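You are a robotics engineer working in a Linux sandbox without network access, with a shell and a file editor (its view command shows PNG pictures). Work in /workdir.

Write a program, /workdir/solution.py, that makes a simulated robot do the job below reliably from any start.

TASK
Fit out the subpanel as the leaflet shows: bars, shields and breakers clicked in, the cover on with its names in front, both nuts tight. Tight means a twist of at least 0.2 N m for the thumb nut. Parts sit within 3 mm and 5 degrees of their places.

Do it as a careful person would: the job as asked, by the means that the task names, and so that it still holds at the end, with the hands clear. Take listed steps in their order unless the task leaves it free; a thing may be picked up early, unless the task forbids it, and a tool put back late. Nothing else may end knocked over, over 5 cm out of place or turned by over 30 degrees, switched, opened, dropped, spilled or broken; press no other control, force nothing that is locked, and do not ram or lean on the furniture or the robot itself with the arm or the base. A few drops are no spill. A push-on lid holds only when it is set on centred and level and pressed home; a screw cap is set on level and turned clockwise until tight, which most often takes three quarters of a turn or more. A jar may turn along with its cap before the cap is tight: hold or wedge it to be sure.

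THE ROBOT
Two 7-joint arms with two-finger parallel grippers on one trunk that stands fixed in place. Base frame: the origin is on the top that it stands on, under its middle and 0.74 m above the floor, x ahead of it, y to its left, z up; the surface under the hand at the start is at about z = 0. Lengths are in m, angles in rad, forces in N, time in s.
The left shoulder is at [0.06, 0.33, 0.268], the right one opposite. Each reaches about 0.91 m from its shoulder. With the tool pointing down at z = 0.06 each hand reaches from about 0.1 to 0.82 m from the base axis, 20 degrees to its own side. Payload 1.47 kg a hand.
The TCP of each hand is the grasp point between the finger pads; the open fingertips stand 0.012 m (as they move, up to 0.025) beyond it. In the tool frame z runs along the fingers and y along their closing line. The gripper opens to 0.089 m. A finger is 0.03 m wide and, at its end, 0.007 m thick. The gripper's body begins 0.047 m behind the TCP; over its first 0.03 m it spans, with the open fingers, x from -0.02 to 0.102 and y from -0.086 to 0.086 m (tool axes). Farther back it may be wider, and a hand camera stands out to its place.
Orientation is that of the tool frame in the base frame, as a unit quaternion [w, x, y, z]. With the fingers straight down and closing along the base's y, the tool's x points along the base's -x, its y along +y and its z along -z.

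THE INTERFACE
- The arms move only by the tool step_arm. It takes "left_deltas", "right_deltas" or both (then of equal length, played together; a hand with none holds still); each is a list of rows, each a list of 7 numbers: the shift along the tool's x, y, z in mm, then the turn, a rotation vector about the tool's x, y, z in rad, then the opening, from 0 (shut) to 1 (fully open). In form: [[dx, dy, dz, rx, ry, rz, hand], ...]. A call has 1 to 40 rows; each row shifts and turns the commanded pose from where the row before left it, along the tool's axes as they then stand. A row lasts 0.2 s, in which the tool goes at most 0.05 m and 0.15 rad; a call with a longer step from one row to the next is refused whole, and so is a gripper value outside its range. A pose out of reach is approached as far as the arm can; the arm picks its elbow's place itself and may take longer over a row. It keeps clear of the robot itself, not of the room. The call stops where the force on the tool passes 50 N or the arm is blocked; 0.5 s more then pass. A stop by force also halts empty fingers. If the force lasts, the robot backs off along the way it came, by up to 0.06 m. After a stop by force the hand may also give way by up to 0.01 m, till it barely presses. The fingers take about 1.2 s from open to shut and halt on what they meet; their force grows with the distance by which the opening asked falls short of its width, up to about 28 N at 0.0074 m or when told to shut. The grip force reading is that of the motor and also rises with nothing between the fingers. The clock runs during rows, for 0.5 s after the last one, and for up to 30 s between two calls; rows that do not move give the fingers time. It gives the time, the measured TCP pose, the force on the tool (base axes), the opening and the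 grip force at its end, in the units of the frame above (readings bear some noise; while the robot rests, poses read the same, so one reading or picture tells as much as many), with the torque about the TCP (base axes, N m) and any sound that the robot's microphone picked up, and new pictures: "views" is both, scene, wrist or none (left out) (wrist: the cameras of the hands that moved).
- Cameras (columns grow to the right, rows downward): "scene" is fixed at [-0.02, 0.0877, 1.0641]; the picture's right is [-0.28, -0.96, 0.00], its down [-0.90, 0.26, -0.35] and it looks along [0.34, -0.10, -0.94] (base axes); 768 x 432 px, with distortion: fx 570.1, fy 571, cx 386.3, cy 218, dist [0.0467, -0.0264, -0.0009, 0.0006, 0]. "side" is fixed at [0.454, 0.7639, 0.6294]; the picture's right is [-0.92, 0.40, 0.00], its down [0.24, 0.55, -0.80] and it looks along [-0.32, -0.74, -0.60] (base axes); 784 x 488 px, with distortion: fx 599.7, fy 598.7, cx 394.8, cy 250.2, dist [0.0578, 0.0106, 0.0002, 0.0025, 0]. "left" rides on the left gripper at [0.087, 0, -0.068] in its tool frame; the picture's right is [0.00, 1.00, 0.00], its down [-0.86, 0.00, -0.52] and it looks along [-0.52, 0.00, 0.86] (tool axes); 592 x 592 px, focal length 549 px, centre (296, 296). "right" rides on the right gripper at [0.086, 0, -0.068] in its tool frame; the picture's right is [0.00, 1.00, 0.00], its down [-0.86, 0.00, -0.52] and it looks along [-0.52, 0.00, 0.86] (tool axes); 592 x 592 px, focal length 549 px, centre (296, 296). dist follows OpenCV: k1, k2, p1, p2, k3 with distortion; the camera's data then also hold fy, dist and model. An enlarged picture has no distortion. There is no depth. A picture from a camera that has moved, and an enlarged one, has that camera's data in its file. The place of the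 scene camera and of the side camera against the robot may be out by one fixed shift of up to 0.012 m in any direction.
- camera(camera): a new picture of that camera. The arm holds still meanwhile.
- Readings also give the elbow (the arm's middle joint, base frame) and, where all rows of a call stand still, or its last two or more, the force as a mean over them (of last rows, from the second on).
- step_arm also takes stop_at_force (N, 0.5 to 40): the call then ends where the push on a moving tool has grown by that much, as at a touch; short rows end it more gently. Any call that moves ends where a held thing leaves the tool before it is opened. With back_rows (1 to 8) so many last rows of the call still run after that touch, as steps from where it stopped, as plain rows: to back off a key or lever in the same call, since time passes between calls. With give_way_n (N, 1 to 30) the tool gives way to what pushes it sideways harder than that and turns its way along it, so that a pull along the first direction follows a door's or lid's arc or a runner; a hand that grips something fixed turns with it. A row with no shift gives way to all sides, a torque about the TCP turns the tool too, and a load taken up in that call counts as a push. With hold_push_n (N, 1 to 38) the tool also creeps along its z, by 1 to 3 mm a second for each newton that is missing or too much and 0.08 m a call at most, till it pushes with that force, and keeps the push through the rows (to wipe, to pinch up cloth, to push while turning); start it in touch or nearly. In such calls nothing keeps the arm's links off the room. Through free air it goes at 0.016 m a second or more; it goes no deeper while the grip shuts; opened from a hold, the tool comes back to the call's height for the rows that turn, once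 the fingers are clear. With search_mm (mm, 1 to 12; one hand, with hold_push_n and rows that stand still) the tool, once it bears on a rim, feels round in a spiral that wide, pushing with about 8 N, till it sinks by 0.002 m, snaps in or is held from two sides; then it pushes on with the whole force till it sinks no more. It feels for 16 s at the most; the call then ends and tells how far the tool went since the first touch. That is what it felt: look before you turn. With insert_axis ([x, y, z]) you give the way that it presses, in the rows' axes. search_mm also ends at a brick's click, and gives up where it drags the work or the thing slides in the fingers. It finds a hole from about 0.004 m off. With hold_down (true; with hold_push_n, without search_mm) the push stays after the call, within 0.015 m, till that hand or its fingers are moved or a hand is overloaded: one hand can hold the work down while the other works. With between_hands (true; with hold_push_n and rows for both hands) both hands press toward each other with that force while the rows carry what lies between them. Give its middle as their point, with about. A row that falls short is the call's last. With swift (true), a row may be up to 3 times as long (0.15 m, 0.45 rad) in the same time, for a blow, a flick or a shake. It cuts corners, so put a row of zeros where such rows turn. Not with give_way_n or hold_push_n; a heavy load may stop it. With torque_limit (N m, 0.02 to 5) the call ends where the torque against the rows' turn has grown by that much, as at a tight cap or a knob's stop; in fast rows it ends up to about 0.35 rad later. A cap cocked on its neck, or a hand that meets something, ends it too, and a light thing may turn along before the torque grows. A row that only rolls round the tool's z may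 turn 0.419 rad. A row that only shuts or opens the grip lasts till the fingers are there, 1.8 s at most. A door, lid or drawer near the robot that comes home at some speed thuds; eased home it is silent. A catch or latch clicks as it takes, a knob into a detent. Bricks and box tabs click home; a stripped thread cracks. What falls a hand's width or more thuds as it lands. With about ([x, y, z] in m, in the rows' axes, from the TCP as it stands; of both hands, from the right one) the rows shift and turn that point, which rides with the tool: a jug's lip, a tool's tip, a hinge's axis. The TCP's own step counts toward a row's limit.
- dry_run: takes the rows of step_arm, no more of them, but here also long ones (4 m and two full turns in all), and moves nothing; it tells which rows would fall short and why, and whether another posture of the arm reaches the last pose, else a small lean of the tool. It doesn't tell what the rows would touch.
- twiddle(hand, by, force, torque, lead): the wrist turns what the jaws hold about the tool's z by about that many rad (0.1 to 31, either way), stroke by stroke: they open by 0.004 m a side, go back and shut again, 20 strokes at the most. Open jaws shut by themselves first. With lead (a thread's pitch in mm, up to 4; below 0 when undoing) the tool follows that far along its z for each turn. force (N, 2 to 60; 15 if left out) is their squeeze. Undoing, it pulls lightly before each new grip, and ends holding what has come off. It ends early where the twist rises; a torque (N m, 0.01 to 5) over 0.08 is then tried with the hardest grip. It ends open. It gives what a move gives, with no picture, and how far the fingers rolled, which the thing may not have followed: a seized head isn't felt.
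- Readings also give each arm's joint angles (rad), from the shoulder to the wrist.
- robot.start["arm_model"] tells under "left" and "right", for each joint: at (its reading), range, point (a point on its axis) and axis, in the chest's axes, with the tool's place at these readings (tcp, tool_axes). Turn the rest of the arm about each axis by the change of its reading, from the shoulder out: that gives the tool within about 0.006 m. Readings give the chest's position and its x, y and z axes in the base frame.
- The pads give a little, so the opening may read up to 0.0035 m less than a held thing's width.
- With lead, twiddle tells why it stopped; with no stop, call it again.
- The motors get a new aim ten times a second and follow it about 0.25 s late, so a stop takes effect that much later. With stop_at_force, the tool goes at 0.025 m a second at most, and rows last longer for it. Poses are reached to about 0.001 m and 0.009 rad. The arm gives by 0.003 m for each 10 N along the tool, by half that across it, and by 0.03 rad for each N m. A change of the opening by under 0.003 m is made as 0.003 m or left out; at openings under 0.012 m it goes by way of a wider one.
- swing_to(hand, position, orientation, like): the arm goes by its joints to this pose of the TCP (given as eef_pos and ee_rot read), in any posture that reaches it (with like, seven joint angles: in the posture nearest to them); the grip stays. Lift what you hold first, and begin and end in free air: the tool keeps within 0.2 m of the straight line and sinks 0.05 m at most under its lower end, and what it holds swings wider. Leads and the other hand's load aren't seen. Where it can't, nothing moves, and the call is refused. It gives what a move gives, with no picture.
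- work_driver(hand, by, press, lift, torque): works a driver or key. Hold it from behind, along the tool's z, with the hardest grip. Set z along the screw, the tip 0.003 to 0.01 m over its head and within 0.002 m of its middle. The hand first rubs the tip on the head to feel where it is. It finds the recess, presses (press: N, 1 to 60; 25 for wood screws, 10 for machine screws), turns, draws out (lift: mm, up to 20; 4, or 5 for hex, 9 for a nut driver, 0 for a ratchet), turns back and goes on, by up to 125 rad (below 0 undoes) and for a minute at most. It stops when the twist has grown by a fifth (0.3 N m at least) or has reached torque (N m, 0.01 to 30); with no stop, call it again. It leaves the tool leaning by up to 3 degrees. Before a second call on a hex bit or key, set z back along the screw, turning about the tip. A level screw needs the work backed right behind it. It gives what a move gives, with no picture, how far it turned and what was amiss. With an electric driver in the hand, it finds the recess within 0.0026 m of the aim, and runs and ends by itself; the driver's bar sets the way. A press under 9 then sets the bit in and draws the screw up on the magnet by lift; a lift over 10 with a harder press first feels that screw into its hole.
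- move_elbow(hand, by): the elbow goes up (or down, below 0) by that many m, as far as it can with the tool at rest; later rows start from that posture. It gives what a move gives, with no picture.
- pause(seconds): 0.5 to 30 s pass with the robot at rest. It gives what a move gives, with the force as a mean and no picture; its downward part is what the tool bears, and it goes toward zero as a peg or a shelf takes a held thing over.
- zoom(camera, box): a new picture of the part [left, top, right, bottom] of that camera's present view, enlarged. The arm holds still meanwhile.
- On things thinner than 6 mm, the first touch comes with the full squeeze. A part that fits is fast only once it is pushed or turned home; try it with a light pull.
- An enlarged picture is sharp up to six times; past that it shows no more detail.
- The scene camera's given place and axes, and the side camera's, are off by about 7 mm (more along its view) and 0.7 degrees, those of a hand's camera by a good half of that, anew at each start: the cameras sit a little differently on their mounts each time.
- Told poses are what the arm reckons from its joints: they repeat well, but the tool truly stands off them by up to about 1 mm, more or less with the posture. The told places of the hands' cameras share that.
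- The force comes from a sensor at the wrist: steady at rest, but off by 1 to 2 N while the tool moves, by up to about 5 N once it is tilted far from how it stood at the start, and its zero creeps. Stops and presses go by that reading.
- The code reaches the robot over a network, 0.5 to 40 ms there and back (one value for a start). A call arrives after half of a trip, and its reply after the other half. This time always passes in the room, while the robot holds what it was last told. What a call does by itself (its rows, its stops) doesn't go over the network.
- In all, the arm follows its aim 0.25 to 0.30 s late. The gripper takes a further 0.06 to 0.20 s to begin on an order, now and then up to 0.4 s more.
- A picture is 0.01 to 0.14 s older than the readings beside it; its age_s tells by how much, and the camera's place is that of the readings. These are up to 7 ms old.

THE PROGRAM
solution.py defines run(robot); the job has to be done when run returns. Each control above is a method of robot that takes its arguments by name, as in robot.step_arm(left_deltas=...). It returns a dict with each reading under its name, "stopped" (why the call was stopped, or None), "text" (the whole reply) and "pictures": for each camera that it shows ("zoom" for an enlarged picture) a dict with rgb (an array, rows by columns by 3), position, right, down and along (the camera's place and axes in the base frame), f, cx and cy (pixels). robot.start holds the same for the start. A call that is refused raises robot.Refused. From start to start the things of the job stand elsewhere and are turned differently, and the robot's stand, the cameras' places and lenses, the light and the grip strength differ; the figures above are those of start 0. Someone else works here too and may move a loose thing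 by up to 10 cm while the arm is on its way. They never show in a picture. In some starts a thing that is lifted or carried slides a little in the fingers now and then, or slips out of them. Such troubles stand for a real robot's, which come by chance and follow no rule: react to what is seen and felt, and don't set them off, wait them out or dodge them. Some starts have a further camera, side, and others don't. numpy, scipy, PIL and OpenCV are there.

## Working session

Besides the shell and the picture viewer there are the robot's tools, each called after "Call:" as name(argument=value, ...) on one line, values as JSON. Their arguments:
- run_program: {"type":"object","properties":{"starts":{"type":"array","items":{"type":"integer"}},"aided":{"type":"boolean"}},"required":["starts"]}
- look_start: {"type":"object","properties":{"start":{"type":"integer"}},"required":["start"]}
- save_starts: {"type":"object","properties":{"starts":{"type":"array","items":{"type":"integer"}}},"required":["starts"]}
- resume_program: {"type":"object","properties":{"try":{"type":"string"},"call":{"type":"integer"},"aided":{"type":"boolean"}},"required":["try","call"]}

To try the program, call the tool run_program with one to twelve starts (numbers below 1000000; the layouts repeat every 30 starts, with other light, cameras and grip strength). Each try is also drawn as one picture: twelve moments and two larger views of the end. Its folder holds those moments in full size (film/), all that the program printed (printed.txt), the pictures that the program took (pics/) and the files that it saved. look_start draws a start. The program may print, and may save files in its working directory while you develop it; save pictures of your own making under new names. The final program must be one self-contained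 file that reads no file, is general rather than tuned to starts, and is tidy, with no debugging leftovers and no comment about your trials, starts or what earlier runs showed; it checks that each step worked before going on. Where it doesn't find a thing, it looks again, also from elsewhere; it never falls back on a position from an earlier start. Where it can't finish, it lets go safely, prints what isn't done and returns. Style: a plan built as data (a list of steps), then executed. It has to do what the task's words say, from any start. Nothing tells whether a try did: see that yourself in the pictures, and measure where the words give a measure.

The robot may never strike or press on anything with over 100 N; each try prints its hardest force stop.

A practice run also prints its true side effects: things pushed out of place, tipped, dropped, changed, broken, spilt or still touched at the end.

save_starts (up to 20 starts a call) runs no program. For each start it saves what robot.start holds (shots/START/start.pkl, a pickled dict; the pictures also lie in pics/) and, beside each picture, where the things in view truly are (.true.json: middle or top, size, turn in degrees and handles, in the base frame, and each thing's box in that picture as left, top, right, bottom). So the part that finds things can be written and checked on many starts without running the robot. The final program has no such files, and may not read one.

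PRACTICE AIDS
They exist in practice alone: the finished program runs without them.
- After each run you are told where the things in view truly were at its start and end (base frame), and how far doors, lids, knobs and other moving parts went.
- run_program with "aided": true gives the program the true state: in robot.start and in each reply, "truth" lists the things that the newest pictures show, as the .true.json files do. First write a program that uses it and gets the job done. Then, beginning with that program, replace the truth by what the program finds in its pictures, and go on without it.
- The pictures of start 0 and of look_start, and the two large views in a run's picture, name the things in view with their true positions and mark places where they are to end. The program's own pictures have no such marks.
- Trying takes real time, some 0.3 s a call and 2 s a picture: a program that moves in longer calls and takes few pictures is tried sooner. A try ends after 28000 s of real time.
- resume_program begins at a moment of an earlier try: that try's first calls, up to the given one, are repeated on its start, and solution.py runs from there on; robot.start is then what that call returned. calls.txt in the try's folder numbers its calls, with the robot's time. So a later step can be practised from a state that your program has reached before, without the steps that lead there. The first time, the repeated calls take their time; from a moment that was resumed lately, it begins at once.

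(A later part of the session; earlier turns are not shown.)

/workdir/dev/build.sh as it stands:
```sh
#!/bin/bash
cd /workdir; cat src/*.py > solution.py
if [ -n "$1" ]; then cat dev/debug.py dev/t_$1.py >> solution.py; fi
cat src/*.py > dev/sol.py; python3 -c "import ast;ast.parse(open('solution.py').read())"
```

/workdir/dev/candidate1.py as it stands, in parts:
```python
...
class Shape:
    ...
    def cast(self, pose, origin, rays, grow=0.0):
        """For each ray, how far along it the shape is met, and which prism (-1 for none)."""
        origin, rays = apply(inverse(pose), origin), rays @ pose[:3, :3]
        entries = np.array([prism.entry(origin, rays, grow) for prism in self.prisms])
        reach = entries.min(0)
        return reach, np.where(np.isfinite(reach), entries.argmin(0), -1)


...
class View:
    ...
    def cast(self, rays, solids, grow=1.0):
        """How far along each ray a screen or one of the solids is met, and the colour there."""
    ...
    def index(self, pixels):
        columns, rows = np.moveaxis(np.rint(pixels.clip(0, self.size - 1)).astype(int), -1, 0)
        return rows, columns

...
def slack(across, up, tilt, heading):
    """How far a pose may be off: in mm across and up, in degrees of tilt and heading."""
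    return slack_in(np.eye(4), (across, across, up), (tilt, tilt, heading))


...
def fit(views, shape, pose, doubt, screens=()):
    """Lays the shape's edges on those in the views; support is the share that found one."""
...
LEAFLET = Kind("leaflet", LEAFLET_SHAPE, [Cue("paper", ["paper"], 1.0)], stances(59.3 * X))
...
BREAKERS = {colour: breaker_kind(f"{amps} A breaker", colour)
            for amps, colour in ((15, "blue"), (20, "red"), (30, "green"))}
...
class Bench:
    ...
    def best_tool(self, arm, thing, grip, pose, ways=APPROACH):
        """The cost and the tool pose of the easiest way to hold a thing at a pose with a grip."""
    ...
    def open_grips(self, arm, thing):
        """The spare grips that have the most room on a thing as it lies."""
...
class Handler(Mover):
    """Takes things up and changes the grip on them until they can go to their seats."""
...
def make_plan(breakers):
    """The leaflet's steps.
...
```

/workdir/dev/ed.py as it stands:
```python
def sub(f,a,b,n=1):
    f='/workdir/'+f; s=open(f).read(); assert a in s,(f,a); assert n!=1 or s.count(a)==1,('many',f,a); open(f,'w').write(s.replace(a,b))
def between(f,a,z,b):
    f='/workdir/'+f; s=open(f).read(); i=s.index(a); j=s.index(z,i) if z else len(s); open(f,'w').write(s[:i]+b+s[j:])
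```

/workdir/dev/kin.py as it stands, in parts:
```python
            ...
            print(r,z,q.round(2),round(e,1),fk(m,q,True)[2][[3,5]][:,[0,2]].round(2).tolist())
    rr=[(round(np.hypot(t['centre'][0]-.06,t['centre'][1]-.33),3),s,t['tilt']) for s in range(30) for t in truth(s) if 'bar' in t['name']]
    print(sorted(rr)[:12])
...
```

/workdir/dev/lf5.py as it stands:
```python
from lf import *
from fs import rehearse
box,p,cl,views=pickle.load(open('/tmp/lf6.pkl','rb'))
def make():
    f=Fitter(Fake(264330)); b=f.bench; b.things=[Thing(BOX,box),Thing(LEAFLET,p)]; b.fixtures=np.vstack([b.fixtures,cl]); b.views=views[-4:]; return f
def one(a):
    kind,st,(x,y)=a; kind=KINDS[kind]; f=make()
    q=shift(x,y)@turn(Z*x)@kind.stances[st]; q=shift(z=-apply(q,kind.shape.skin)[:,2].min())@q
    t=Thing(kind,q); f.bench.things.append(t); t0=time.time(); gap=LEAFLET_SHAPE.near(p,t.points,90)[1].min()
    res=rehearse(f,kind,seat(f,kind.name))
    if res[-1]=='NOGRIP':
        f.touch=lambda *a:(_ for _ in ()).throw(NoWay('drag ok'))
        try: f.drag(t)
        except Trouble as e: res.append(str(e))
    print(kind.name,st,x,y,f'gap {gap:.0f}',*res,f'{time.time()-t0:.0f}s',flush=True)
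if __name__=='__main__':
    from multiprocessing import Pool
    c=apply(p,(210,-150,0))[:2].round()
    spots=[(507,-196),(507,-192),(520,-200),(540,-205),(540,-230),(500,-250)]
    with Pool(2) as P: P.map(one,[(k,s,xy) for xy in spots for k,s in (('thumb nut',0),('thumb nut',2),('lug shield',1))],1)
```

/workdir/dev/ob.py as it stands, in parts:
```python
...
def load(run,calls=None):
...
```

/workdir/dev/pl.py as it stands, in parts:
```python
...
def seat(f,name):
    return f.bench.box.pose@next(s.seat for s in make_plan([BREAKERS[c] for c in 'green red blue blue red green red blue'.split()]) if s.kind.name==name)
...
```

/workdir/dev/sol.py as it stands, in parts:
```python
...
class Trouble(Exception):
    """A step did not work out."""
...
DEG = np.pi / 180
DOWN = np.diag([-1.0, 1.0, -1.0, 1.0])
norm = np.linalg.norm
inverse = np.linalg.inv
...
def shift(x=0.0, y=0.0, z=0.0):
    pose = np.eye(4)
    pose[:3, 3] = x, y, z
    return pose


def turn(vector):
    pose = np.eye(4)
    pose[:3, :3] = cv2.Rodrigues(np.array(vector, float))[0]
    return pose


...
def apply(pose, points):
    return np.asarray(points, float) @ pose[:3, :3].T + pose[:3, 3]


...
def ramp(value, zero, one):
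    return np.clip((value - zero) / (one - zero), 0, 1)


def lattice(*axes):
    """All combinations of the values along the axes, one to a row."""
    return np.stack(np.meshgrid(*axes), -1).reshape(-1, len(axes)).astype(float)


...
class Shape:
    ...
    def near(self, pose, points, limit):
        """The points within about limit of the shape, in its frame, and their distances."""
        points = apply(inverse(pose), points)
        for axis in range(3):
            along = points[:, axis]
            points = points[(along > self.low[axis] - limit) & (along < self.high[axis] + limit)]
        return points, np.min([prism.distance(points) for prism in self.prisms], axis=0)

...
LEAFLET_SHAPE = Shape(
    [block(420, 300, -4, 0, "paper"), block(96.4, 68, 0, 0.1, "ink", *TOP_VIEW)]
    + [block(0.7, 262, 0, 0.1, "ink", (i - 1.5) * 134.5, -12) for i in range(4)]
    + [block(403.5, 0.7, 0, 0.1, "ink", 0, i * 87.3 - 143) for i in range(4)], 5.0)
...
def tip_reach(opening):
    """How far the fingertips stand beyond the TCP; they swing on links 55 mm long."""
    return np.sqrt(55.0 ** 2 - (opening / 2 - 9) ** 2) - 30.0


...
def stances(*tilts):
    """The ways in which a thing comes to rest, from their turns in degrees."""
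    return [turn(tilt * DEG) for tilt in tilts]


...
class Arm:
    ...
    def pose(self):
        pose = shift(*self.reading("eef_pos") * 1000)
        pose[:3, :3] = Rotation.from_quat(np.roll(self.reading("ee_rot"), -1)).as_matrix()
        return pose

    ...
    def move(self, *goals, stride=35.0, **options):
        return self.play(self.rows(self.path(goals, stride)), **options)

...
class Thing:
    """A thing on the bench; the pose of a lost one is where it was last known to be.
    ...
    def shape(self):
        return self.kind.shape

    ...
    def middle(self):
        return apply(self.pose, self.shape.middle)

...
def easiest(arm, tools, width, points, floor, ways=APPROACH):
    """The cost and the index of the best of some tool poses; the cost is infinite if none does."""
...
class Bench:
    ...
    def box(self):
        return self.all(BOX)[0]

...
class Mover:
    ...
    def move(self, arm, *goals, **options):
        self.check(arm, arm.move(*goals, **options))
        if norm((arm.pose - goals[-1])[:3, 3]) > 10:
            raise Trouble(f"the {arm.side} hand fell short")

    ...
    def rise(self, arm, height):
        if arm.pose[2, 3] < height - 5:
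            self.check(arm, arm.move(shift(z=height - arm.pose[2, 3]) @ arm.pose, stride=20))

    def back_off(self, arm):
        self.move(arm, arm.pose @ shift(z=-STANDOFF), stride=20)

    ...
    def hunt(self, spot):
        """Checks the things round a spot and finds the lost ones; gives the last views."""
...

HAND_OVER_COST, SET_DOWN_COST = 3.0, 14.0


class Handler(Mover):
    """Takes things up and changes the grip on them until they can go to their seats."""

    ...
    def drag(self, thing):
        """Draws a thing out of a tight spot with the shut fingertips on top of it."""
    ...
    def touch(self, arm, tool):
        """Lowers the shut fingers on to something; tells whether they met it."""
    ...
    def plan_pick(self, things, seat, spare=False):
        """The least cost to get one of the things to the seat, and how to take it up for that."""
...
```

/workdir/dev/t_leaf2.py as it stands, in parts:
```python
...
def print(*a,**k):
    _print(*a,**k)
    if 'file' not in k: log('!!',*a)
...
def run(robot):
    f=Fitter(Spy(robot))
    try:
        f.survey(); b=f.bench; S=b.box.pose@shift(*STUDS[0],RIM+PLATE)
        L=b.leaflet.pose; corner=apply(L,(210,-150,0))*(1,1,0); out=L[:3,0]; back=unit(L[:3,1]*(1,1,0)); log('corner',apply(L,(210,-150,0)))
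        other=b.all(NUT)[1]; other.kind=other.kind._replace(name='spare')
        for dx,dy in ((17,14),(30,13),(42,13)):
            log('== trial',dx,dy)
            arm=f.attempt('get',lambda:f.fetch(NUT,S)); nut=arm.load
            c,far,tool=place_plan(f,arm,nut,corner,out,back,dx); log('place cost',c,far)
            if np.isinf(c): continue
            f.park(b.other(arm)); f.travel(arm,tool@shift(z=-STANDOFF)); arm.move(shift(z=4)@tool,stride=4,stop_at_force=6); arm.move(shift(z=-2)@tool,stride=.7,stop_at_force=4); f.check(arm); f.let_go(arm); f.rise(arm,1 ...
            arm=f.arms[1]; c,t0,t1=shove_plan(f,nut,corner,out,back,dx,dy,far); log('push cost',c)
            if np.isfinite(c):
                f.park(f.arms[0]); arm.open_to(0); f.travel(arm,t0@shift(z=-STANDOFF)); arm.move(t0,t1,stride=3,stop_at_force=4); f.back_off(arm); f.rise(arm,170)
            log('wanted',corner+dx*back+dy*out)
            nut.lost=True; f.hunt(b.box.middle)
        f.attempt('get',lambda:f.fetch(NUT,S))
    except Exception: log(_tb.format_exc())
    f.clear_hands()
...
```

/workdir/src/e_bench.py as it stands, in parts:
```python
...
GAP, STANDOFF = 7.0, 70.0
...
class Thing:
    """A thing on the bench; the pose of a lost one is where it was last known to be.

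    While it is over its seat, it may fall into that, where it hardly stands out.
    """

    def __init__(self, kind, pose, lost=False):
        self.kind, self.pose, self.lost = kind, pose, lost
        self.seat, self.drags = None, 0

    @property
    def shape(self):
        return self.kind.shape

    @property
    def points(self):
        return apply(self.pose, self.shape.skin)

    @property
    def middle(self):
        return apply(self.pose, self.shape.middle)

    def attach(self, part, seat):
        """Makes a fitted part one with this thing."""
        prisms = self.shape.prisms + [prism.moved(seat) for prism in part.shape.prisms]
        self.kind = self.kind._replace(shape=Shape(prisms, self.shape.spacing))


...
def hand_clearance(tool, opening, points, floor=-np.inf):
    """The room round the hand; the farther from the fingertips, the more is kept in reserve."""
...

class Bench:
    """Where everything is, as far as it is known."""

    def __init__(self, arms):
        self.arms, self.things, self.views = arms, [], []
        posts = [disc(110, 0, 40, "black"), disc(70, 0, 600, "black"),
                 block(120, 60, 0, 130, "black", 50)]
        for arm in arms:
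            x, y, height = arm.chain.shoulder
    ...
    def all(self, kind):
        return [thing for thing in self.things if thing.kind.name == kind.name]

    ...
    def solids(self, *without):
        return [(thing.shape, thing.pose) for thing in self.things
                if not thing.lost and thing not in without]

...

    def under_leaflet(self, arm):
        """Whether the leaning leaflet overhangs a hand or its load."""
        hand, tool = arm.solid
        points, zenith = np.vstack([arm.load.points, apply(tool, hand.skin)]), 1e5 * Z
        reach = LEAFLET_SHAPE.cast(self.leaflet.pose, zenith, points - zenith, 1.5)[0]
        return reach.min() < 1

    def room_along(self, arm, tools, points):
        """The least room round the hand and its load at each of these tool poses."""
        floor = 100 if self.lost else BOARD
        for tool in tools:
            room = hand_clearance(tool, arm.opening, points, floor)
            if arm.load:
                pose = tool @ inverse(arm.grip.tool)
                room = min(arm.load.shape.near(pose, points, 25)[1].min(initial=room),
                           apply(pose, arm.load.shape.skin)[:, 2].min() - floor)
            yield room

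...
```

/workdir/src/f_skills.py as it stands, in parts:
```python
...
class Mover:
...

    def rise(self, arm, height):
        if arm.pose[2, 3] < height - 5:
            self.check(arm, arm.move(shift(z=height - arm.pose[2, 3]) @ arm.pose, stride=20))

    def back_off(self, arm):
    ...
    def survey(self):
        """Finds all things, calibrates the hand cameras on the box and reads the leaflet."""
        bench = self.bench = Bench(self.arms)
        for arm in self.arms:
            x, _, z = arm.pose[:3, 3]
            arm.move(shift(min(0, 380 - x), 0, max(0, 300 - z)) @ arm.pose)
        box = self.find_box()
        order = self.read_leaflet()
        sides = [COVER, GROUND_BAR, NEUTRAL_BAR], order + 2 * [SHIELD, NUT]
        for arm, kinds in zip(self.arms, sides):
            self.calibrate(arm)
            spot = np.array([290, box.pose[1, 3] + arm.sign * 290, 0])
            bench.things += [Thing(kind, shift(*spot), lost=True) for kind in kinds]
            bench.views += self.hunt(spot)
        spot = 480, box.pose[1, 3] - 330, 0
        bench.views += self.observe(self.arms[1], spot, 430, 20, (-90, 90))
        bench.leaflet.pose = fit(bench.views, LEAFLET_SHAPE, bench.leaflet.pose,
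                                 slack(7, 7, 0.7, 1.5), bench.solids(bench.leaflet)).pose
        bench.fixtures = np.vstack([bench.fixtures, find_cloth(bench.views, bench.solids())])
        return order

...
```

Call:
run_program(starts=[264330,23,26], aided=true)

```text
start 264330: the program ran to its end; ended at 816 s after 325 calls; force stops 0; side effects: none; picture: runs/041_start264330/film.png
truly, at the start (base frame, m): subpanel box middle [0.326, 0.021, 0.036], turned 13.0 degrees; panel cover middle [0.345, 0.278, 0.037], turned -93.0 degrees; neutral bar middle [0.187, 0.237, 0.015], turned 97.0 degrees; ground bar middle [0.204, 0.342, 0.02], turned -93.0 degrees; lug shield middle [0.198, -0.187, 0.019], turned -90.0 degrees; lug shield middle [0.198, -0.247, 0.019], turned -90.0 degrees; thirty amp breaker middle [0.393, -0.245, 0.039], turned -90.0 degrees; twenty amp breaker middle [0.281, -0.307, 0.039], turned -90.0 degrees; fifteen amp breaker middle [0.382, -0.373, 0.021], turned 101.0 degrees; fifteen amp breaker middle [0.28, -0.183, 0.039], turned -90.0 degrees; twenty amp breaker middle [0.38, -0.172, 0.021], turned 76.0 degrees; thirty amp breaker middle [0.28, -0.245, 0.039], turned -90.0 degrees; twenty amp breaker middle [0.394, -0.307, 0.039], turned -90.0 degrees; fifteen amp breaker middle [0.281, -0.369, 0.039], turned -90.0 degrees; thumb nut middle [0.199, -0.307, 0.017], turned -90.0 degrees; thumb nut middle [0.199, -0.367, 0.017], turned -90.0 degrees
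truly, at the end (base frame, m): subpanel box middle [0.326, 0.021, 0.036], turned 13.0 degrees; panel cover middle [0.345, 0.278, 0.037], turned -93.0 degrees; neutral bar middle [0.187, 0.237, 0.015], turned 97.0 degrees; ground bar middle [0.204, 0.342, 0.02], turned -93.0 degrees; lug shield middle [0.198, -0.187, 0.019], turned -90.0 degrees; lug shield middle [0.198, -0.247, 0.019], turned -90.0 degrees; thirty amp breaker middle [0.393, -0.245, 0.039], turned -90.0 degrees; twenty amp breaker middle [0.281, -0.307, 0.039], turned -90.0 degrees; fifteen amp breaker middle [0.382, -0.373, 0.021], turned 101.0 degrees; fifteen amp breaker middle [0.28, -0.183, 0.039], turned -90.0 degrees; twenty amp breaker middle [0.38, -0.172, 0.021], turned 76.0 degrees; thirty amp breaker middle [0.28, -0.245, 0.039], turned -90.0 degrees; twenty amp breaker middle [0.394, -0.307, 0.039], turned -90.0 degrees; fifteen amp breaker middle [0.281, -0.369, 0.039], turned -90.0 degrees; thumb nut middle [0.199, -0.307, 0.017], turned -90.0 degrees; thumb nut middle [0.568, -0.191, 0.008], turned 103.0 degrees
get: no finger reaches the thumb nut
get: no finger reaches the thumb nut
get: no finger reaches the thumb nut
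get: no finger reaches the thumb nut
get: no finger reaches the thumb nut
get: no finger reaches the thumb nut
get: no finger reaches the thumb nut
get: no finger reaches the thumb nut

start 23: the program ran to its end; ended at 333 s after 148 calls; force stops 0; side effects: none; picture: runs/041_start23/film.png
truly, at the start (base frame, m): subpanel box middle [0.315, 0.02, 0.036], turned -83.0 degrees; panel cover middle [0.356, 0.308, 0.037], turned -87.0 degrees; neutral bar middle [0.195, 0.252, 0.015], turned 47.0 degrees; ground bar middle [0.208, 0.355, 0.02], turned -87.0 degrees; lug shield middle [0.212, -0.207, 0.019], turned -86.0 degrees; lug shield middle [0.216, -0.267, 0.019], turned -86.0 degrees; thirty amp breaker middle [0.411, -0.253, 0.039], turned -86.0 degrees; twenty amp breaker middle [0.302, -0.322, 0.039], turned -86.0 degrees; fifteen amp breaker middle [0.419, -0.377, 0.039], turned -86.0 degrees; fifteen amp breaker middle [0.294, -0.199, 0.039], turned -86.0 degrees; twenty amp breaker middle [0.406, -0.191, 0.039], turned -86.0 degrees; thirty amp breaker middle [0.298, -0.261, 0.039], turned -86.0 degrees; twenty amp breaker middle [0.415, -0.315, 0.039], turned -86.0 degrees; fifteen amp breaker middle [0.306, -0.384, 0.039], turned -86.0 degrees; thumb nut middle [0.22, -0.327, 0.017], turned -86.0 degrees; thumb nut middle [0.226, -0.404, 0.017], turned 5.0 degrees
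truly, at the end (base frame, m): subpanel box middle [0.315, 0.02, 0.036], turned -83.0 degrees; panel cover middle [0.356, 0.308, 0.037], turned -87.0 degrees; neutral bar middle [0.195, 0.252, 0.015], turned 47.0 degrees; ground bar middle [0.208, 0.355, 0.02], turned -87.0 degrees; lug shield middle [0.212, -0.207, 0.019], turned -86.0 degrees; lug shield middle [0.216, -0.267, 0.019], turned -86.0 degrees; thirty amp breaker middle [0.411, -0.253, 0.039], turned -86.0 degrees; twenty amp breaker middle [0.302, -0.322, 0.039], turned -86.0 degrees; fifteen amp breaker middle [0.419, -0.377, 0.039], turned -86.0 degrees; fifteen amp breaker middle [0.294, -0.199, 0.039], turned -86.0 degrees; twenty amp breaker middle [0.406, -0.191, 0.039], turned -86.0 degrees; thirty amp breaker middle [0.298, -0.261, 0.039], turned -86.0 degrees; twenty amp breaker middle [0.415, -0.315, 0.039], turned -86.0 degrees; fifteen amp breaker middle [0.306, -0.384, 0.039], turned -86.0 degrees; thumb nut middle [0.22, -0.327, 0.017], turned -86.0 degrees; thumb nut middle [0.401, -0.519, 0.008], turned -168.0 degrees

start 26: the program ran to its end; ended at 347 s after 155 calls; force stops 0; side effects: none; picture: runs/041_start26/film.png
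truly, at the start (base frame, m): subpanel box middle [0.355, 0.018, 0.036], turned 74.0 degrees; panel cover middle [0.362, 0.303, 0.037], turned -90.0 degrees; neutral bar middle [0.217, 0.248, 0.02], turned -90.0 degrees; ground bar middle [0.233, 0.369, 0.015], turned -129.0 degrees; lug shield middle [0.197, -0.235, 0.019], turned -84.0 degrees; lug shield middle [0.204, -0.295, 0.019], turned -84.0 degrees; thirty amp breaker middle [0.39, -0.257, 0.021], turned -81.0 degrees; twenty amp breaker middle [0.292, -0.346, 0.039], turned -84.0 degrees; fifteen amp breaker middle [0.412, -0.395, 0.039], turned -84.0 degrees; fifteen amp breaker middle [0.279, -0.223, 0.039], turned -84.0 degrees; twenty amp breaker middle [0.391, -0.21, 0.039], turned -84.0 degrees; thirty amp breaker middle [0.285, -0.284, 0.039], turned -84.0 degrees; twenty amp breaker middle [0.405, -0.334, 0.039], turned -84.0 degrees; fifteen amp breaker middle [0.299, -0.408, 0.039], turned -84.0 degrees; thumb nut middle [0.198, -0.341, 0.017], turned 158.0 degrees; thumb nut middle [0.214, -0.398, 0.017], turned -4.0 degrees
truly, at the end (base frame, m): subpanel box middle [0.355, 0.018, 0.036], turned 74.0 degrees; panel cover middle [0.362, 0.303, 0.037], turned -90.0 degrees; neutral bar middle [0.217, 0.248, 0.02], turned -90.0 degrees; ground bar middle [0.233, 0.369, 0.015], turned -129.0 degrees; lug shield middle [0.197, -0.235, 0.019], turned -84.0 degrees; lug shield middle [0.204, -0.295, 0.019], turned -84.0 degrees; thirty amp breaker middle [0.39, -0.257, 0.021], turned -81.0 degrees; twenty amp breaker middle [0.292, -0.346, 0.039], turned -84.0 degrees; fifteen amp breaker middle [0.412, -0.395, 0.039], turned -84.0 degrees; fifteen amp breaker middle [0.279, -0.223, 0.039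], turned -84.0 degrees; twenty amp breaker middle [0.391, -0.21, 0.039], turned -84.0 degrees; thirty amp breaker middle [0.285, -0.284, 0.039], turned -84.0 degrees; twenty amp breaker middle [0.405, -0.333, 0.039], turned -84.0 degrees; fifteen amp breaker middle [0.299, -0.408, 0.039], turned -84.0 degrees; thumb nut middle [0.198, -0.341, 0.017], turned 158.0 degrees; thumb nut middle [0.381, -0.54, 0.008], turned 82.0 degrees
```

```bash
cd /workdir; cp dev/candidate1.py solution.py; n=$(ls runs | tail -1 | cut -c1-3); for d in runs/$n*; do echo "## $d"; sed -n '/^corner/,$p' $d/log.txt | grep -E "corner|==|cost|wanted|take|!!|found|lost|missing|Error|  File|touch|drag|under" | sed 's/ M\[.*{/ {/; s/  */ /g' | cut -c1-130; done
```

```text
## runs/041_start23
corner [ 492.2 -198.49 4.73]
== trial 17 14
 take right thumb nut [ 227. -404. 17.] w 25.999999999992404 dir [ 0.21 0. -0.98] cpu 49
 under False
place cost 0.5583323496129198 35
 #72 step_ r t159.1 p[ 506.5 -238.1 32.5] F[0.1, -0.4, 0.8] {'stopped': 'stopped in row 9 (right hand): touch'}
push cost 1.0426368108885986
wanted [ 509.42 -212.2 0.02]
 still lost thumb nut [ 509.8 -233.2 8.6] ERR [ -1.2 -16.2 0.6] tilt 0/0
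 still lost thumb nut [ 509.8 -233.2 8.6] ERR [ -1.2 -16.2 0.6] tilt 0/0
 found thumb nut [ 511.6 -217.8 6.7] ERR [ 0.6 -0.8 -1.3] tilt 0/0
== trial 30 13
 take right thumb nut [ 512. -218. 7.] w 25.999999999992404 dir [-0.21 0. -0.98] cpu 79
 under True
place cost inf 65
== trial 42 13
place cost inf 65
## runs/041_start26
corner [ 499.3 -196.03 4.5 ]
== trial 17 14
 take right thumb nut [ 214. -398. 18.] w 25.999999999992404 dir [ 0.41 0. -0.91] cpu 49
 under False
place cost 2.236405468805753 35
 #72 step_ r t160.7 p[ 509.2 -234.5 34.6] F[-0.3, -0.2, 0.1] {'stopped': 'stopped in row 8 (right hand): touch'}
push cost 1.859236966961463
wanted [ 515.72 -210.8 -0.05]
 still lost thumb nut [ 515.1 -231.5 9.4] ERR [ -0.9 -17.5 1.4] tilt 0/0
 still lost thumb nut [ 515.1 -231.5 9.4] ERR [ -0.9 -17.5 1.4] tilt 0/0
 found thumb nut [ 515.2 -215. 6.7] ERR [-0.8 -1. -1.3] tilt 0/0
== trial 30 13
 take right thumb nut [ 515. -215. 7.] w 25.999999999992404 dir [-0.21 0. -0.98] cpu 79
 under True
place cost inf 65
== trial 42 13
place cost inf 65
 #150 step_ r t340.5 p[ 379.5 -536.2 35.5] F[-0.2, 0.2, 0.3] {'stopped': 'stopped in row 18 (right hand): touch'}
## runs/041_start264330
corner [ 491.75 -184.12 5.58]
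== trial 17 14
 take right thumb nut [ 200. -367. 17.] w 25.999999999992404 dir [ 0.41 0. -0.91] cpu 49
 under False
place cost 1.342876495102772 35
 #72 step_ r t157.5 p[ 506.2 -226.9 33.2] F[-0.1, 0.5, 0.8] {'stopped': 'stopped in row 9 (right hand): touch'}
push cost 1.0585810182025193
wanted [ 508. -199.04 -0.03]
 still lost thumb nut [ 507.2 -219.9 8.9] ERR [ -3.8 -20.9 0.9] tilt 0/0
 still lost thumb nut [ 507.2 -219.9 8.9] ERR [ -3.8 -20.9 0.9] tilt 0/0
 found thumb nut [ 511.4 -199.8 9.1] ERR [ 0.4 -0.8 1.1] tilt 0/0
== trial 30 13
 take right thumb nut [ 511. -200. 9.] w 25.999999999992404 dir [-0.41 0. -0.91] cpu 79
 under True
place cost 2.7760739836990944 35
 #141 step_ r t315.9 p[ 514.4 -220.6 34.4] F[0.1, -0.6, 0.7] {'stopped': 'stopped in row 8 (right hand): touch'}
push cost 1.712825345543525
wanted [ 521.03 -198.76 -0.03]
 still lost thumb nut [ 520.5 -220.3 9.2] ERR [ -0.5 -19.3 1.2] tilt 0/0
 still lost thumb nut [ 520.5 -220.3 9.2] ERR [ -0.5 -19.3 1.2] tilt 0/0
 found thumb nut [ 521.7 -202.1 9.6] ERR [ 0.7 -1.1 1.6] tilt 0/0
== trial 42 13
 drag [ 522. -202. 10.]
 #201 step_ r t461.6 p[ 514.5 -209.3 43.4] F[0.1, -0.1, 1.6] {'stopped': 'stopped in row 13 (right hand): touch'}
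 found thumb nut [ 550.4 -194.8 10. ] ERR [0.4 0.2 2. ] tilt 0/0
 drag [ 550. -195. 10.]
 #218 step_ r t509.8 p[ 540. -205.4 43.4] F[-0.4, 0.0, 1.7] {'stopped': 'stopped in row 13 (right hand): touch'}
 found thumb nut [ 556.6 -193.6 9.4] ERR [ 1.6 -0.6 1.4] tilt 0/0
 drag [ 557. -194. 9.]
 #236 step_ r t552.5 p[ 544.5 -204. 43.6] F[0.3, -0.1, 1.5] {'stopped': 'stopped in row 10 (right hand): touch'}
 found thumb nut [ 562.8 -192.5 9.5] ERR [ 0.8 -0.5 1.5] tilt 0/0
 drag [ 563. -192. 10.]
 #254 step_ r t596.1 p[ 550.9 -203.2 43.5] F[0.3, -0.2, 1.5] {'stopped': 'stopped in row 13 (right hand): touch'}
 found thumb nut [ 568.6 -190.9 10. ] ERR [0.6 0.1 2. ] tilt 0/0
 drag [ 569. -191. 10.]
!! get: no finger reaches the thumb nut
 found thumb nut [ 568.6 -190.9 10. ] ERR [0.6 0.1 2. ] tilt 0/0
 drag [ 569. -191. 10.]
!! get: no finger reaches the thumb nut
 found thumb nut [ 568.5 -191. 9.9] ERR [0.5 0. 1.9] tilt 0/0
 drag [ 568. -191. 10.]
!! get: no finger reaches the thumb nut
 found thumb nut [ 568.4 -191. 9.3] ERR [ 0.4 -0. 1.3] tilt 0/0
 drag [ 568. -191. 9.]
!! get: no finger reaches the thumb nut
 found thumb nut [ 568.4 -191. 10.5] ERR [0.4 0. 2.5] tilt 0/0
 drag [ 568. -191. 11.]
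!! get: no finger reaches the thumb nut
 found thumb nut [ 568.7 -190.9 9.7] ERR [0.7 0.1 1.7] tilt 0/0
 drag [ 569. -191. 10.]
!! get: no finger reaches the thumb nut
 found thumb nut [ 568.4 -191. 10. ] ERR [ 0.4 -0. 2. ] tilt 0/0
 drag [ 568. -191. 10.]
!! get: no finger reaches the thumb nut
 found thumb nut [ 568.5 -190.8 9.3] ERR [0.5 0.2 1.3] tilt 0/0
 drag [ 568. -191. 9.]
!! get: no finger reaches the thumb nut
 File "solution.py", line 2201, in run
 File "solution.py", line 2042, in attempt
```

```bash
cd /workdir/dev; cat ds.py; grep -n "def drag" -A42 ../src/f_skills.py
```

```text
from ob import *
import os
def mounts(run):
    f=f'/tmp/mount_{run}.pkl'
    if os.path.exists(f): return pickle.load(open(f,'rb'))
    V=load(run,list(range(1,60))); s=int(run[9:]); M={}
    for side in ('left','right'):
        vs=[v for v in V.values() if v.o['side']==side and np.allclose(v.o['mount'],np.eye(4))][-4:]; old=[v for v in V.values() if v.o['side']==side][-1].o['mount']
        M[side]=fit_mount(vs,BOX_SHAPE,[v.told@inverse(v.told@old)@true_box(s) for v in vs])[0]
    pickle.dump(M,open(f,'wb')); return M
def cases(runs,pat):
    out=[]
    for run in runs:
        log=open(files(run)[0]+'/log.txt').read()
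        C={int(m[0]):m for m in re.findall(r'#(\d+) camera.*\n   fit (%s) \[(.*?)\] \[(.*?)\] [\d.-]+/([\d.]+) ERR \[(.*)\] tilt (\d+)/(\d+)'%pat,log)}
        if not C: continue
        M=mounts(run)
        for c,v in load(run,list(C)).items():
            _,n,st,ro,sup,er,t0,t1=C[c]; f=lambda s:np.array(s.split(),float)
            if norm(f(er))>9 or abs(int(t0)-int(t1))>4: continue
            t=min([t for t in v.things if t.kind.name==n],key=lambda t:norm(t.middle-apply(v.tool,(0,0,50))))
            P=shift(*-f(er))@nudged(t.pose,np.r_[f(st),f(ro)*DEG]); v.pose=v.told@M[v.o['side']]
            v.held=norm(apply(P,t.shape.middle)-v.tool[:3,3])<55; v.scr=[(u.shape,u.pose) for u in v.things if u is not t and not u.lost]
            out.append((run,c,v,t.kind,P))
    return out
RUNS=['020_start2','020_start5','020_start10','020_start12','021_start9','021_start15','021_start22','021_start28','023_start39','023_start4','023_start6','023_start7']
400:    def drag(self, thing):
401-        """Draws a thing out of a tight spot with the shut fingertips on top of it."""
402-        heights = thing.points[:, 2]
403-        top = shift(*thing.points[heights > heights.max() - 2, :2].mean(0), heights.max())
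404-        top[:3, :3] = self.bench.box.pose[:3, :3]
405-        flat = [shift(*offset) for offset in lattice((0, -11, 11), (0, -5, 5))]
406-        on_corner = [shift(x) @ turn(Y * lean * DEG) @ shift(15 * np.sign(lean))
407-                     for x, lean in lattice((0, -6, 6), (20, -20, 35, -35, 50, -50))]
408-        points = self.bench.points(self.arms[0], thing)
409-        points = points[norm(points - top[:3, 3], axis=1) < 250]
410-        points = points[points[:, 2] > heights.min() + 2]
411-
412-        def jam(way):
413-            gaps = [thing.shape.near(thing.pose, points - way * share, 20)[1]
414-                    for share in (0.3, 0.6, 1)]
415-            return ramp(gaps[-1], 20, 0).sum() + 20 * ramp(np.concatenate(gaps), 0, -3).sum()
416-
417-        ways = sorted((apply(heading, length * top[:3, 0])
418-                       for heading in twins(16) for length in (7, 15, 30)), key=jam)
419-        for tips, way, arm in itertools.product((flat, on_corner), ways[:8], self.arms):
420-            tools = [top @ heading @ DOWN @ tip @ shift(z=-tip_reach(0))
421-                     for heading in twins(12) for tip in tips]
422-            swept = np.vstack([points - way * share for share in (0, 0.5, 1)])
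423-            cost, i = easiest(arm, tools, 0, swept, 0)
424-            if np.isfinite(cost):
425-                self.touch(arm, tools[i])
426-                pressed = shift(z=-1.5) @ arm.pose
427-                arm.move(pressed, shift(*way) @ pressed, stride=1, stop_at_force=8)
428-                self.back_off(arm)
429-                self.rise(arm, 170)
430-                thing.lost, thing.drags = True, thing.drags + 1
431-                self.hunt(thing.middle)
432-                return
433-        thing.lost = True
434-        raise Trouble(f"no finger reaches the {thing.kind.name}")
435-
436-    def touch(self, arm, tool):
437-        """Lowers the shut fingers on to something; tells whether they met it."""
438-        self.park(self.bench.other(arm))
439-        self.aimed = arm, tool
440-        arm.open_to(0)
441-        self.travel(arm, tool @ shift(z=-STANDOFF))
442-        return (arm.move(tool @ shift(z=-5), stride=4, stop_at_force=6)
```

```bash
cd /workdir/dev; python3 - <<'E'
from ed import *
F='src/f_skills.py'
between(F,'    def drag(self, thing):','    def touch(self, arm, tool):','''    def drag(self, thing):
        """Draws a thing out of a tight spot with the shut fingertips on top of it."""
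        heights = thing.points[:, 2]
        top = shift(*thing.points[heights > heights.max() - 2, :2].mean(0), heights.max())
        top[:3, :3] = self.bench.box.pose[:3, :3]
        points = self.bench.points(self.arms[0], thing)
        points = points[norm(points - top[:3, 3], axis=1) < 400]
        points = points[points[:, 2] > heights.min() + 2]
        above = points[points[:, 2] > heights.max()] - top[:3, 3]

        def jam(way):
            gaps = [thing.shape.near(thing.pose, points - way * share, 20)[1]
                    for share in (0.3, 0.6, 1)]
            headroom = (norm((above - way)[:, :2], axis=1) - 0.4 * above[:, 2]).min(initial=60)
            return (ramp(gaps[-1], 20, 0).sum() + 20 * ramp(np.concatenate(gaps), 0, -3).sum()
                    - 0.3 * headroom)

        ways = sorted((apply(heading, length * top[:3, 0])
                       for heading in twins(16) for length in (7, 15, 30)), key=jam)
        for tips, way, arm in itertools.product((FLAT_TIPS, CORNER_TIPS), ways[:8], self.arms):
            tools = [top @ heading @ DOWN @ tip @ shift(z=-tip_reach(0))
                     for heading in twins(12) for tip in tips]
            swept = np.vstack([points - way * share for share in (0, 0.5, 1)])
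            cost, i = easiest(arm, tools, 0, swept, 0)
            if np.isfinite(cost):
                self.touch(arm, tools[i])
                pressed = shift(z=-1.5) @ arm.pose
                arm.move(pressed, shift(*way) @ pressed, stride=1, stop_at_force=8)
                thing.lost, thing.drags = True, thing.drags + 1
                self.back_off(arm)
                self.rise(arm, 170)
                self.hunt(thing.middle)
                return
        thing.lost = True
        raise Trouble(f"no finger reaches the {thing.kind.name}")

''')
sub(F,'''HAND_OVER_COST, SET_DOWN_COST = 3.0, 14.0
''','''HAND_OVER_COST, SET_DOWN_COST = 3.0, 14.0
FLAT_TIPS = [shift(x, y) for x, y in lattice((0, -11, 11), (0, -5, 5))]
CORNER_TIPS = [shift(x) @ turn(Y * lean * DEG) @ shift(15 * np.sign(lean))
               for x, lean in lattice((0, -6, 6), (20, -20, 35, -35, 50, -50))]
''')
E
./build.sh; cp candidate1.py ../solution.py; grep -n "def touch" -B4 -A3 sol.py
cat > lf9.py <<'E'
from lf5 import *
import sol
def sim(f,t,S):
    out=''
    for k in range(6):
        if f.plan_pick([t],S)[1]: return out+'G'
        if f.plan_pick([t],S,True)[1]: return out+'g'
        if k==5: return out+'!'
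        f.touch=f.back_off=f.rise=f.hunt=lambda *a:None
        def mv(a,b,**k): t.pose=b@inverse(a)@t.pose
        for a in f.arms: a.move=mv
        try: f.drag(t)
        except Trouble: return out+'-'
        t.lost=False; out+='d'
def one(a):
    kind,st,(x,y)=a; kind=KINDS[kind]; f=make()
    q=shift(x,y)@turn(Z*x)@kind.stances[st]; q=shift(z=-apply(q,kind.shape.skin)[:,2].min())@q
    t=Thing(kind,q); f.bench.things.append(t); t0=time.time(); S=seat(f,kind.name)
    if LEAFLET_SHAPE.near(p,t.points,200)[1].min()<-1: return 'x'
    return sim(f,t,S)+f'({t.middle[0]:.0f},{t.middle[1]:.0f}) {time.time()-t0:.0f}s'
if __name__=='__main__':
    from multiprocessing import Pool
    ys=(-188,-196,-202,-215,-275)
    print('   ',*ys)
    with Pool(2) as P:
        for x in (507,522,535,555): print(x,*P.map(one,[('thumb nut',0,(x,y)) for y in ys],1),flush=True)
        print(P.map(one,[('thumb nut',0,(484,-71)),('lug shield',1,(490,39))]))
E
python3 lf9.py
```

```text
1780-                return
1781-        thing.lost = True
1782-        raise Trouble(f"no finger reaches the {thing.kind.name}")
1783-
1784:    def touch(self, arm, tool):
1785-        """Lowers the shut fingers on to something; tells whether they met it."""
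1786-        self.park(self.bench.other(arm))
1787-        self.aimed = arm, tool
    -188 -196 -202 -215 -275
507 x dG(483,-213) 3s G(507,-202) 1s G(507,-215) 1s G(507,-275) 1s
522 -(522,-188) 8s -(522,-196) 8s dG(498,-219) 5s G(522,-215) 1s G(522,-275) 1s
535 -(535,-188) 7s dG(511,-213) 5s G(535,-202) 1s G(535,-215) 1s dG(505,-270) 4s
555 ddG(506,-223) 8s dg(526,-203) 6s dG(526,-209) 4s dG(525,-210) 4s -(555,-275) 7s
['g(484,-71) 4s', 'g(489,30) 6s']
```

```bash
cd /workdir/dev; python3 - <<'E'
from ed import *
F='src/f_skills.py'
sub(F,'for tips, way, arm in itertools.product((FLAT_TIPS, CORNER_TIPS), ways[:8], self.arms):','for way, tips, arm in itertools.product(ways[:16], (FLAT_TIPS, CORNER_TIPS), self.arms):')
sub(F,'''    def rise(self, arm, height):
''','''    def rise(self, arm, height):
        if self.bench.under_leaflet(arm):
            self.back_off(arm)
''')
sub(F,'''                self.back_off(arm)
                self.rise(arm, 170)
''','''                self.rise(arm, 170)
''')
between('src/e_bench.py','    def under_leaflet','    def room_along','''    def under_leaflet(self, arm):
        """Whether the leaning leaflet overhangs a hand or its load."""
        (hand, tool), zenith = arm.solid, 1e5 * Z
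        points = apply(tool, hand.skin)
        if arm.load:
            points = np.vstack([points, arm.load.points])
        return any(leaflet.shape.cast(leaflet.pose, zenith, points - zenith, 1.5)[0].min() < 1
                   for leaflet in self.all(LEAFLET))

''')
sub('src/e_bench.py','''    @property
    def leaflet(self):
        return self.all(LEAFLET)[0]

''','')
sub(F,'''        bench.leaflet.pose = fit(bench.views, LEAFLET_SHAPE, bench.leaflet.pose,
                                 slack(7, 7, 0.7, 1.5), bench.solids(bench.leaflet)).pose
''','''        leaflet = bench.all(LEAFLET)[0]
        leaflet.pose = fit(bench.views, leaflet.shape, leaflet.pose, slack(7, 7, 0.7, 1.5),
                           bench.solids(leaflet)).pose
''')
E
./build.sh; cp candidate1.py ../solution.py; python3 lf9.py
cat > lf10.py <<'E'
import sys
from lf5 import *
from lf9 import sim
def one(seed):
    rng=np.random.default_rng(seed); f=make(); b=f.bench
    plan=make_plan([BREAKERS[c] for c in 'green red blue blue red green red blue'.split()])
    k=seed%4; kind=plan[k].kind
    for s in plan[:k]: b.box.attach(Thing(s.kind,s.seat),s.seat)
    S=b.box.pose@plan[k].seat; P=b.box.points
    for _ in range(5000):
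        q=shift(rng.uniform(-115,115),rng.uniform(-80,80))@turn(Z*rng.uniform(0,7))@kind.stances[rng.integers(len(kind.stances))]
        q=b.box.pose@shift(z=6.3-apply(q,kind.shape.skin)[:,2].min())@q
        if kind.shape.near(q,P,5)[1].min()>0.1: break
    t=Thing(kind,q); b.things.append(t); return kind.name[0]+':'+sim(f,t,S)
if __name__=='__main__':
    from multiprocessing import Pool
    with Pool(2) as P: print(*P.map(one,range(80),1))
E
timeout 500 python3 lf10.py
```

```text
    -188 -196 -202 -215 -275
507 x dG(483,-213) 3s G(507,-202) 1s G(507,-215) 1s G(507,-275) 1s
522 -(522,-188) 13s -(522,-196) 13s dG(498,-219) 3s G(522,-215) 1s G(522,-275) 1s
535 ddG(515,-211) 14s dG(511,-213) 3s G(535,-202) 1s G(535,-215) 1s dG(505,-270) 3s
555 ddG(506,-223) 5s dg(526,-203) 4s dG(526,-209) 3s dG(525,-210) 3s -(555,-275) 11s
['g(484,-71) 3s', 'g(489,30) 6s']
```

```bash
cd /workdir/dev; nproc; python3 - <<'E'
s=open('lf10.py').read()
a=s.index("    t=Thing(kind,q)")
s=s[:a]+'''    t=Thing(kind,q); b.things.append(t)
    def quick(things,S,spare=False):
        return 0,any(np.isfinite(b.best_tool(a,t,g,t.pose)[0]) for a in f.arms for g in (b.open_grips(a,t) if spare else kind.grips))
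    f.plan_pick=quick
    new=sim(f,t,S)
    if len(new)==1 and new!='-': return kind.name[0]+':'+new
    t.pose,t.lost=q,False; f.drag=lambda t:OLD(f,t)
    return kind.name[0]+':'+new+'/'+sim(f,t,S)
import candidate1
OLD=candidate1.Handler.drag; candidate1.Trouble=Trouble
if __name__=='__main__':
    from multiprocessing import Pool
    with Pool(2) as P:
        for r in P.imap(one,range(160)): print(r,end=' ',flush=True)
'''
open('lf10.py','w').write(s)
E
timeout 540 python3 lf10.py
```

```text
2
n:ddddd!/ddddd! g:-/- l:ddddd!/ddddd! l:ddddd!/ddddd! n:dG/dG g:ddddd!/ddddd! l:g l:ddddd!/ddddd! n:ddddd!/ddddd! g:dG/dG l:ddddd!/ddddd! l:ddddd!/ddddd! n:G g:ddddd!/ddddd! l:g l:ddddd!/ddddd! n:ddddd!/ddddd! g:ddddd!/ddddd! l:dg/dg l:ddddd!/ddddd! n:G g:ddddd!/ddddd! l:ddddd!/ddddd! l:ddddd!/ddddd! n:ddG/ddG g:ddddd!/ddddd! l:ddddd!/ddddd! l:ddddd!/ddddd! n:ddddd!/ddddd! g:ddddd!/ddddd! 
```

```bash
cd /workdir; cat runs/03[3-8]*/printed.txt | grep "not in the fingers" | sed 's/.*: //' | sort | uniq -c; cd dev; python3 - <<'E'
from ed import *
F='src/f_skills.py'
between(F,'    def drag(self, thing):','    def touch(self, arm, tool):','''    def drag(self, thing):
        """Draws a thing out of a tight spot with the shut fingertips on top of it."""
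        heights = thing.points[:, 2]
        top = shift(*thing.points[heights > heights.max() - 2, :2].mean(0), heights.max())
        top[:3, :3] = self.bench.box.pose[:3, :3]
        points = self.bench.points(self.arms[0], thing)
        points = points[norm(points - top[:3, 3], axis=1) < 400]
        points = points[points[:, 2] > heights.min() + 2]
        ways = sorted((apply(heading, length * top[:3, 0])
                       for heading in twins(16) for length in (7, 15, 30)),
                      key=lambda way: jam(thing, way, points))
        for way, tips, arm in itertools.product(ways[:16], (FLAT_TIPS, CORNER_TIPS), self.arms):
            tools = [top @ heading @ DOWN @ tip @ shift(z=-tip_reach(0))
                     for heading in twins(12) for tip in tips]
            swept = np.vstack([points - way * share for share in (0, 0.5, 1)])
            cost, i = easiest(arm, tools, 0, swept, 0)
            if np.isfinite(cost):
                self.touch(arm, tools[i])
                pressed = shift(z=-1.5) @ arm.pose
                arm.move(pressed, shift(*way) @ pressed, stride=1, stop_at_force=8)
                thing.lost, thing.drags = True, thing.drags + 1
                self.rise(arm, 170)
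                self.hunt(thing.middle)
                return
        thing.lost = True
        raise Trouble(f"no finger reaches the {thing.kind.name}")

''')
sub('src/e_bench.py','''class Bench:''','''def jam(thing, way, points):
    """How badly a thing is hemmed in while it is drawn this way, and where that ends."""
    gaps = [thing.shape.near(thing.pose, points - way * share, 20)[1] for share in (0.3, 0.6, 1)]
    offsets = points - thing.middle - way
    above = offsets[points[:, 2] > thing.points[:, 2].max()]
    headroom = (norm(above[:, :2], axis=1) - 0.4 * above[:, 2]).min(initial=60)
    nearby = points[norm(offsets, axis=1) < 130] - way
    holds = ((thing.pose @ twin @ grip.tool, grip.width + GAP)
             for grip in thing.kind.grips for twin in thing.kind.twins)
    grippable = any(tool[2, 2] < -0.5 and hand_clearance(tool, opening, nearby) > 1
                    for tool, opening in holds)
    return (ramp(gaps[-1], 20, 0).sum() + 20 * ramp(np.concatenate(gaps), 0, -3).sum()
            - 0.3 * headroom - 40 * grippable)


class Bench:''')
E
./build.sh; cp candidate1.py ../solution.py
python3 - <<'E'
s=open('lf10.py').read()
s=s.replace("k=seed%4","k=2+seed%2")
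a=s.index("    new=sim"); b=s.index("if __name__")
s=s[:a]+'''    loc=lambda:apply(inverse(b.box.pose),t.middle)[:2].round().astype(int); a=loc(); t0=time.time()
    r=sim(f,t,S); return f"{a} ax{(b.box.pose[:3,:3].T@q[:3,2]).round(1)} {r} {loc()} {time.time()-t0:.0f}s\\n"
'''+s[b:]
open('lf11.py','w').write(s.replace('range(160)','range(30)'))
E
timeout 500 python3 lf11.py
```

```text
      8 the 15 A breaker is not in the fingers
      8 the 20 A breaker is not in the fingers
      4 the 30 A breaker is not in the fingers
      2 the ground bar is not in the fingers
      1 the lug shield is not in the fingers
      1 the neutral bar is not in the fingers
      6 the thumb nut is not in the fingers
[72 66] ax[0. 0. 1.] g [72 66] 3s
 [ 3 72] ax[ 0. -0. -1.] ddddd! [ 3 65] 48s
 [ 3 63] ax[-0. -0. -1.] ddddd! [ 0 56] 47s
 [-65  53] ax[-0.  0. -1.] ddddd! [-72  57] 45s
 [-80  67] ax[-0.6  0.8  0. ] ddddd! [-67  65] 44s
 [66 57] ax[-0.4  0.9  0. ] ddddd! [79 60] 42s
 [86 62] ax[0. 0. 1.] g [86 62] 2s
 [ 2 56] ax[0. 0. 1.] ddddd! [ 2 63] 53s
 [-72  51] ax[-0. -0. -1.] ddddd! [-70  58] 42s
 [-86  65] ax[0. 0. 1.] ddddd! [-72  59] 47s
 [75 69] ax[ 0. -0. -1.] ddddd! [86 61] 38s
 [-81  69] ax[0. 0. 1.] ddddd! [-73  57] 47s
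 [103  68] ax[0. 0. 1.] ddg [82 62] 16s
 [84 57] ax[-0. -0. -1.] ddddd! [79 62] 40s
 [76 61] ax[-0.1  1.   0. ] g [76 61] 3s
 [ 8 71] ax[0. 0. 1.] ddddd! [ 2 57] 51s
 [ 4 69] ax[0. 0. 1.] ddddd! [-1 64] 51s
 [-85  61] ax[0. 0. 1.] ddddd! [-72  63] 52s
 [104  62] ax[ 0.2 -1.   0. ] dg [89 62] 10s
 [78 58] ax[-0.8  0.6  0. ] ddddd! [85 61] 46s
 [-11  67] ax[-0. -1.  0.] ddddd! [-4 69] 52s
 [60 63] ax[0. 0. 1.] ddg [83 60] 20s
 [-63  56] ax[0.2 1.  0. ] ddddd! [-73  60] 47s
 [ 0 52] ax[0. 0. 1.] ddddd! [ 3 58] 57s
 [81 57] ax[0. 0. 1.] g [81 57] 3s
 [-7 60] ax[ 0.8 -0.6  0. ] ddddd! [ 1 71] 51s
 
```

```bash
cd /workdir/dev; python3 - <<'E'
from ed import *
between('src/e_bench.py','def jam(','class Bench:','''def jam(thing, way, points):
    """How badly a thing is hemmed in while it is drawn this way, and where that ends."""
    gaps = [thing.shape.near(thing.pose, points - way * share, 20)[1] for share in (0.3, 0.6, 1)]
    above = points - way - np.r_[thing.middle[:2], thing.points[:, 2].max()]
    above = above[above[:, 2] > 0]
    headroom = (norm(above[:, :2], axis=1) - 0.4 * above[:, 2]).min(initial=60)
    return (ramp(gaps[-1], 20, 0).sum() + 20 * ramp(np.concatenate(gaps), 0, -3).sum()
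            - 0.3 * headroom)


''')
E
sed -i 's/((17,14),(30,13),(42,13))/((30,13),(42,13))/' t_leaf2.py; ./build.sh leaf2
```

```text
(no output)
```

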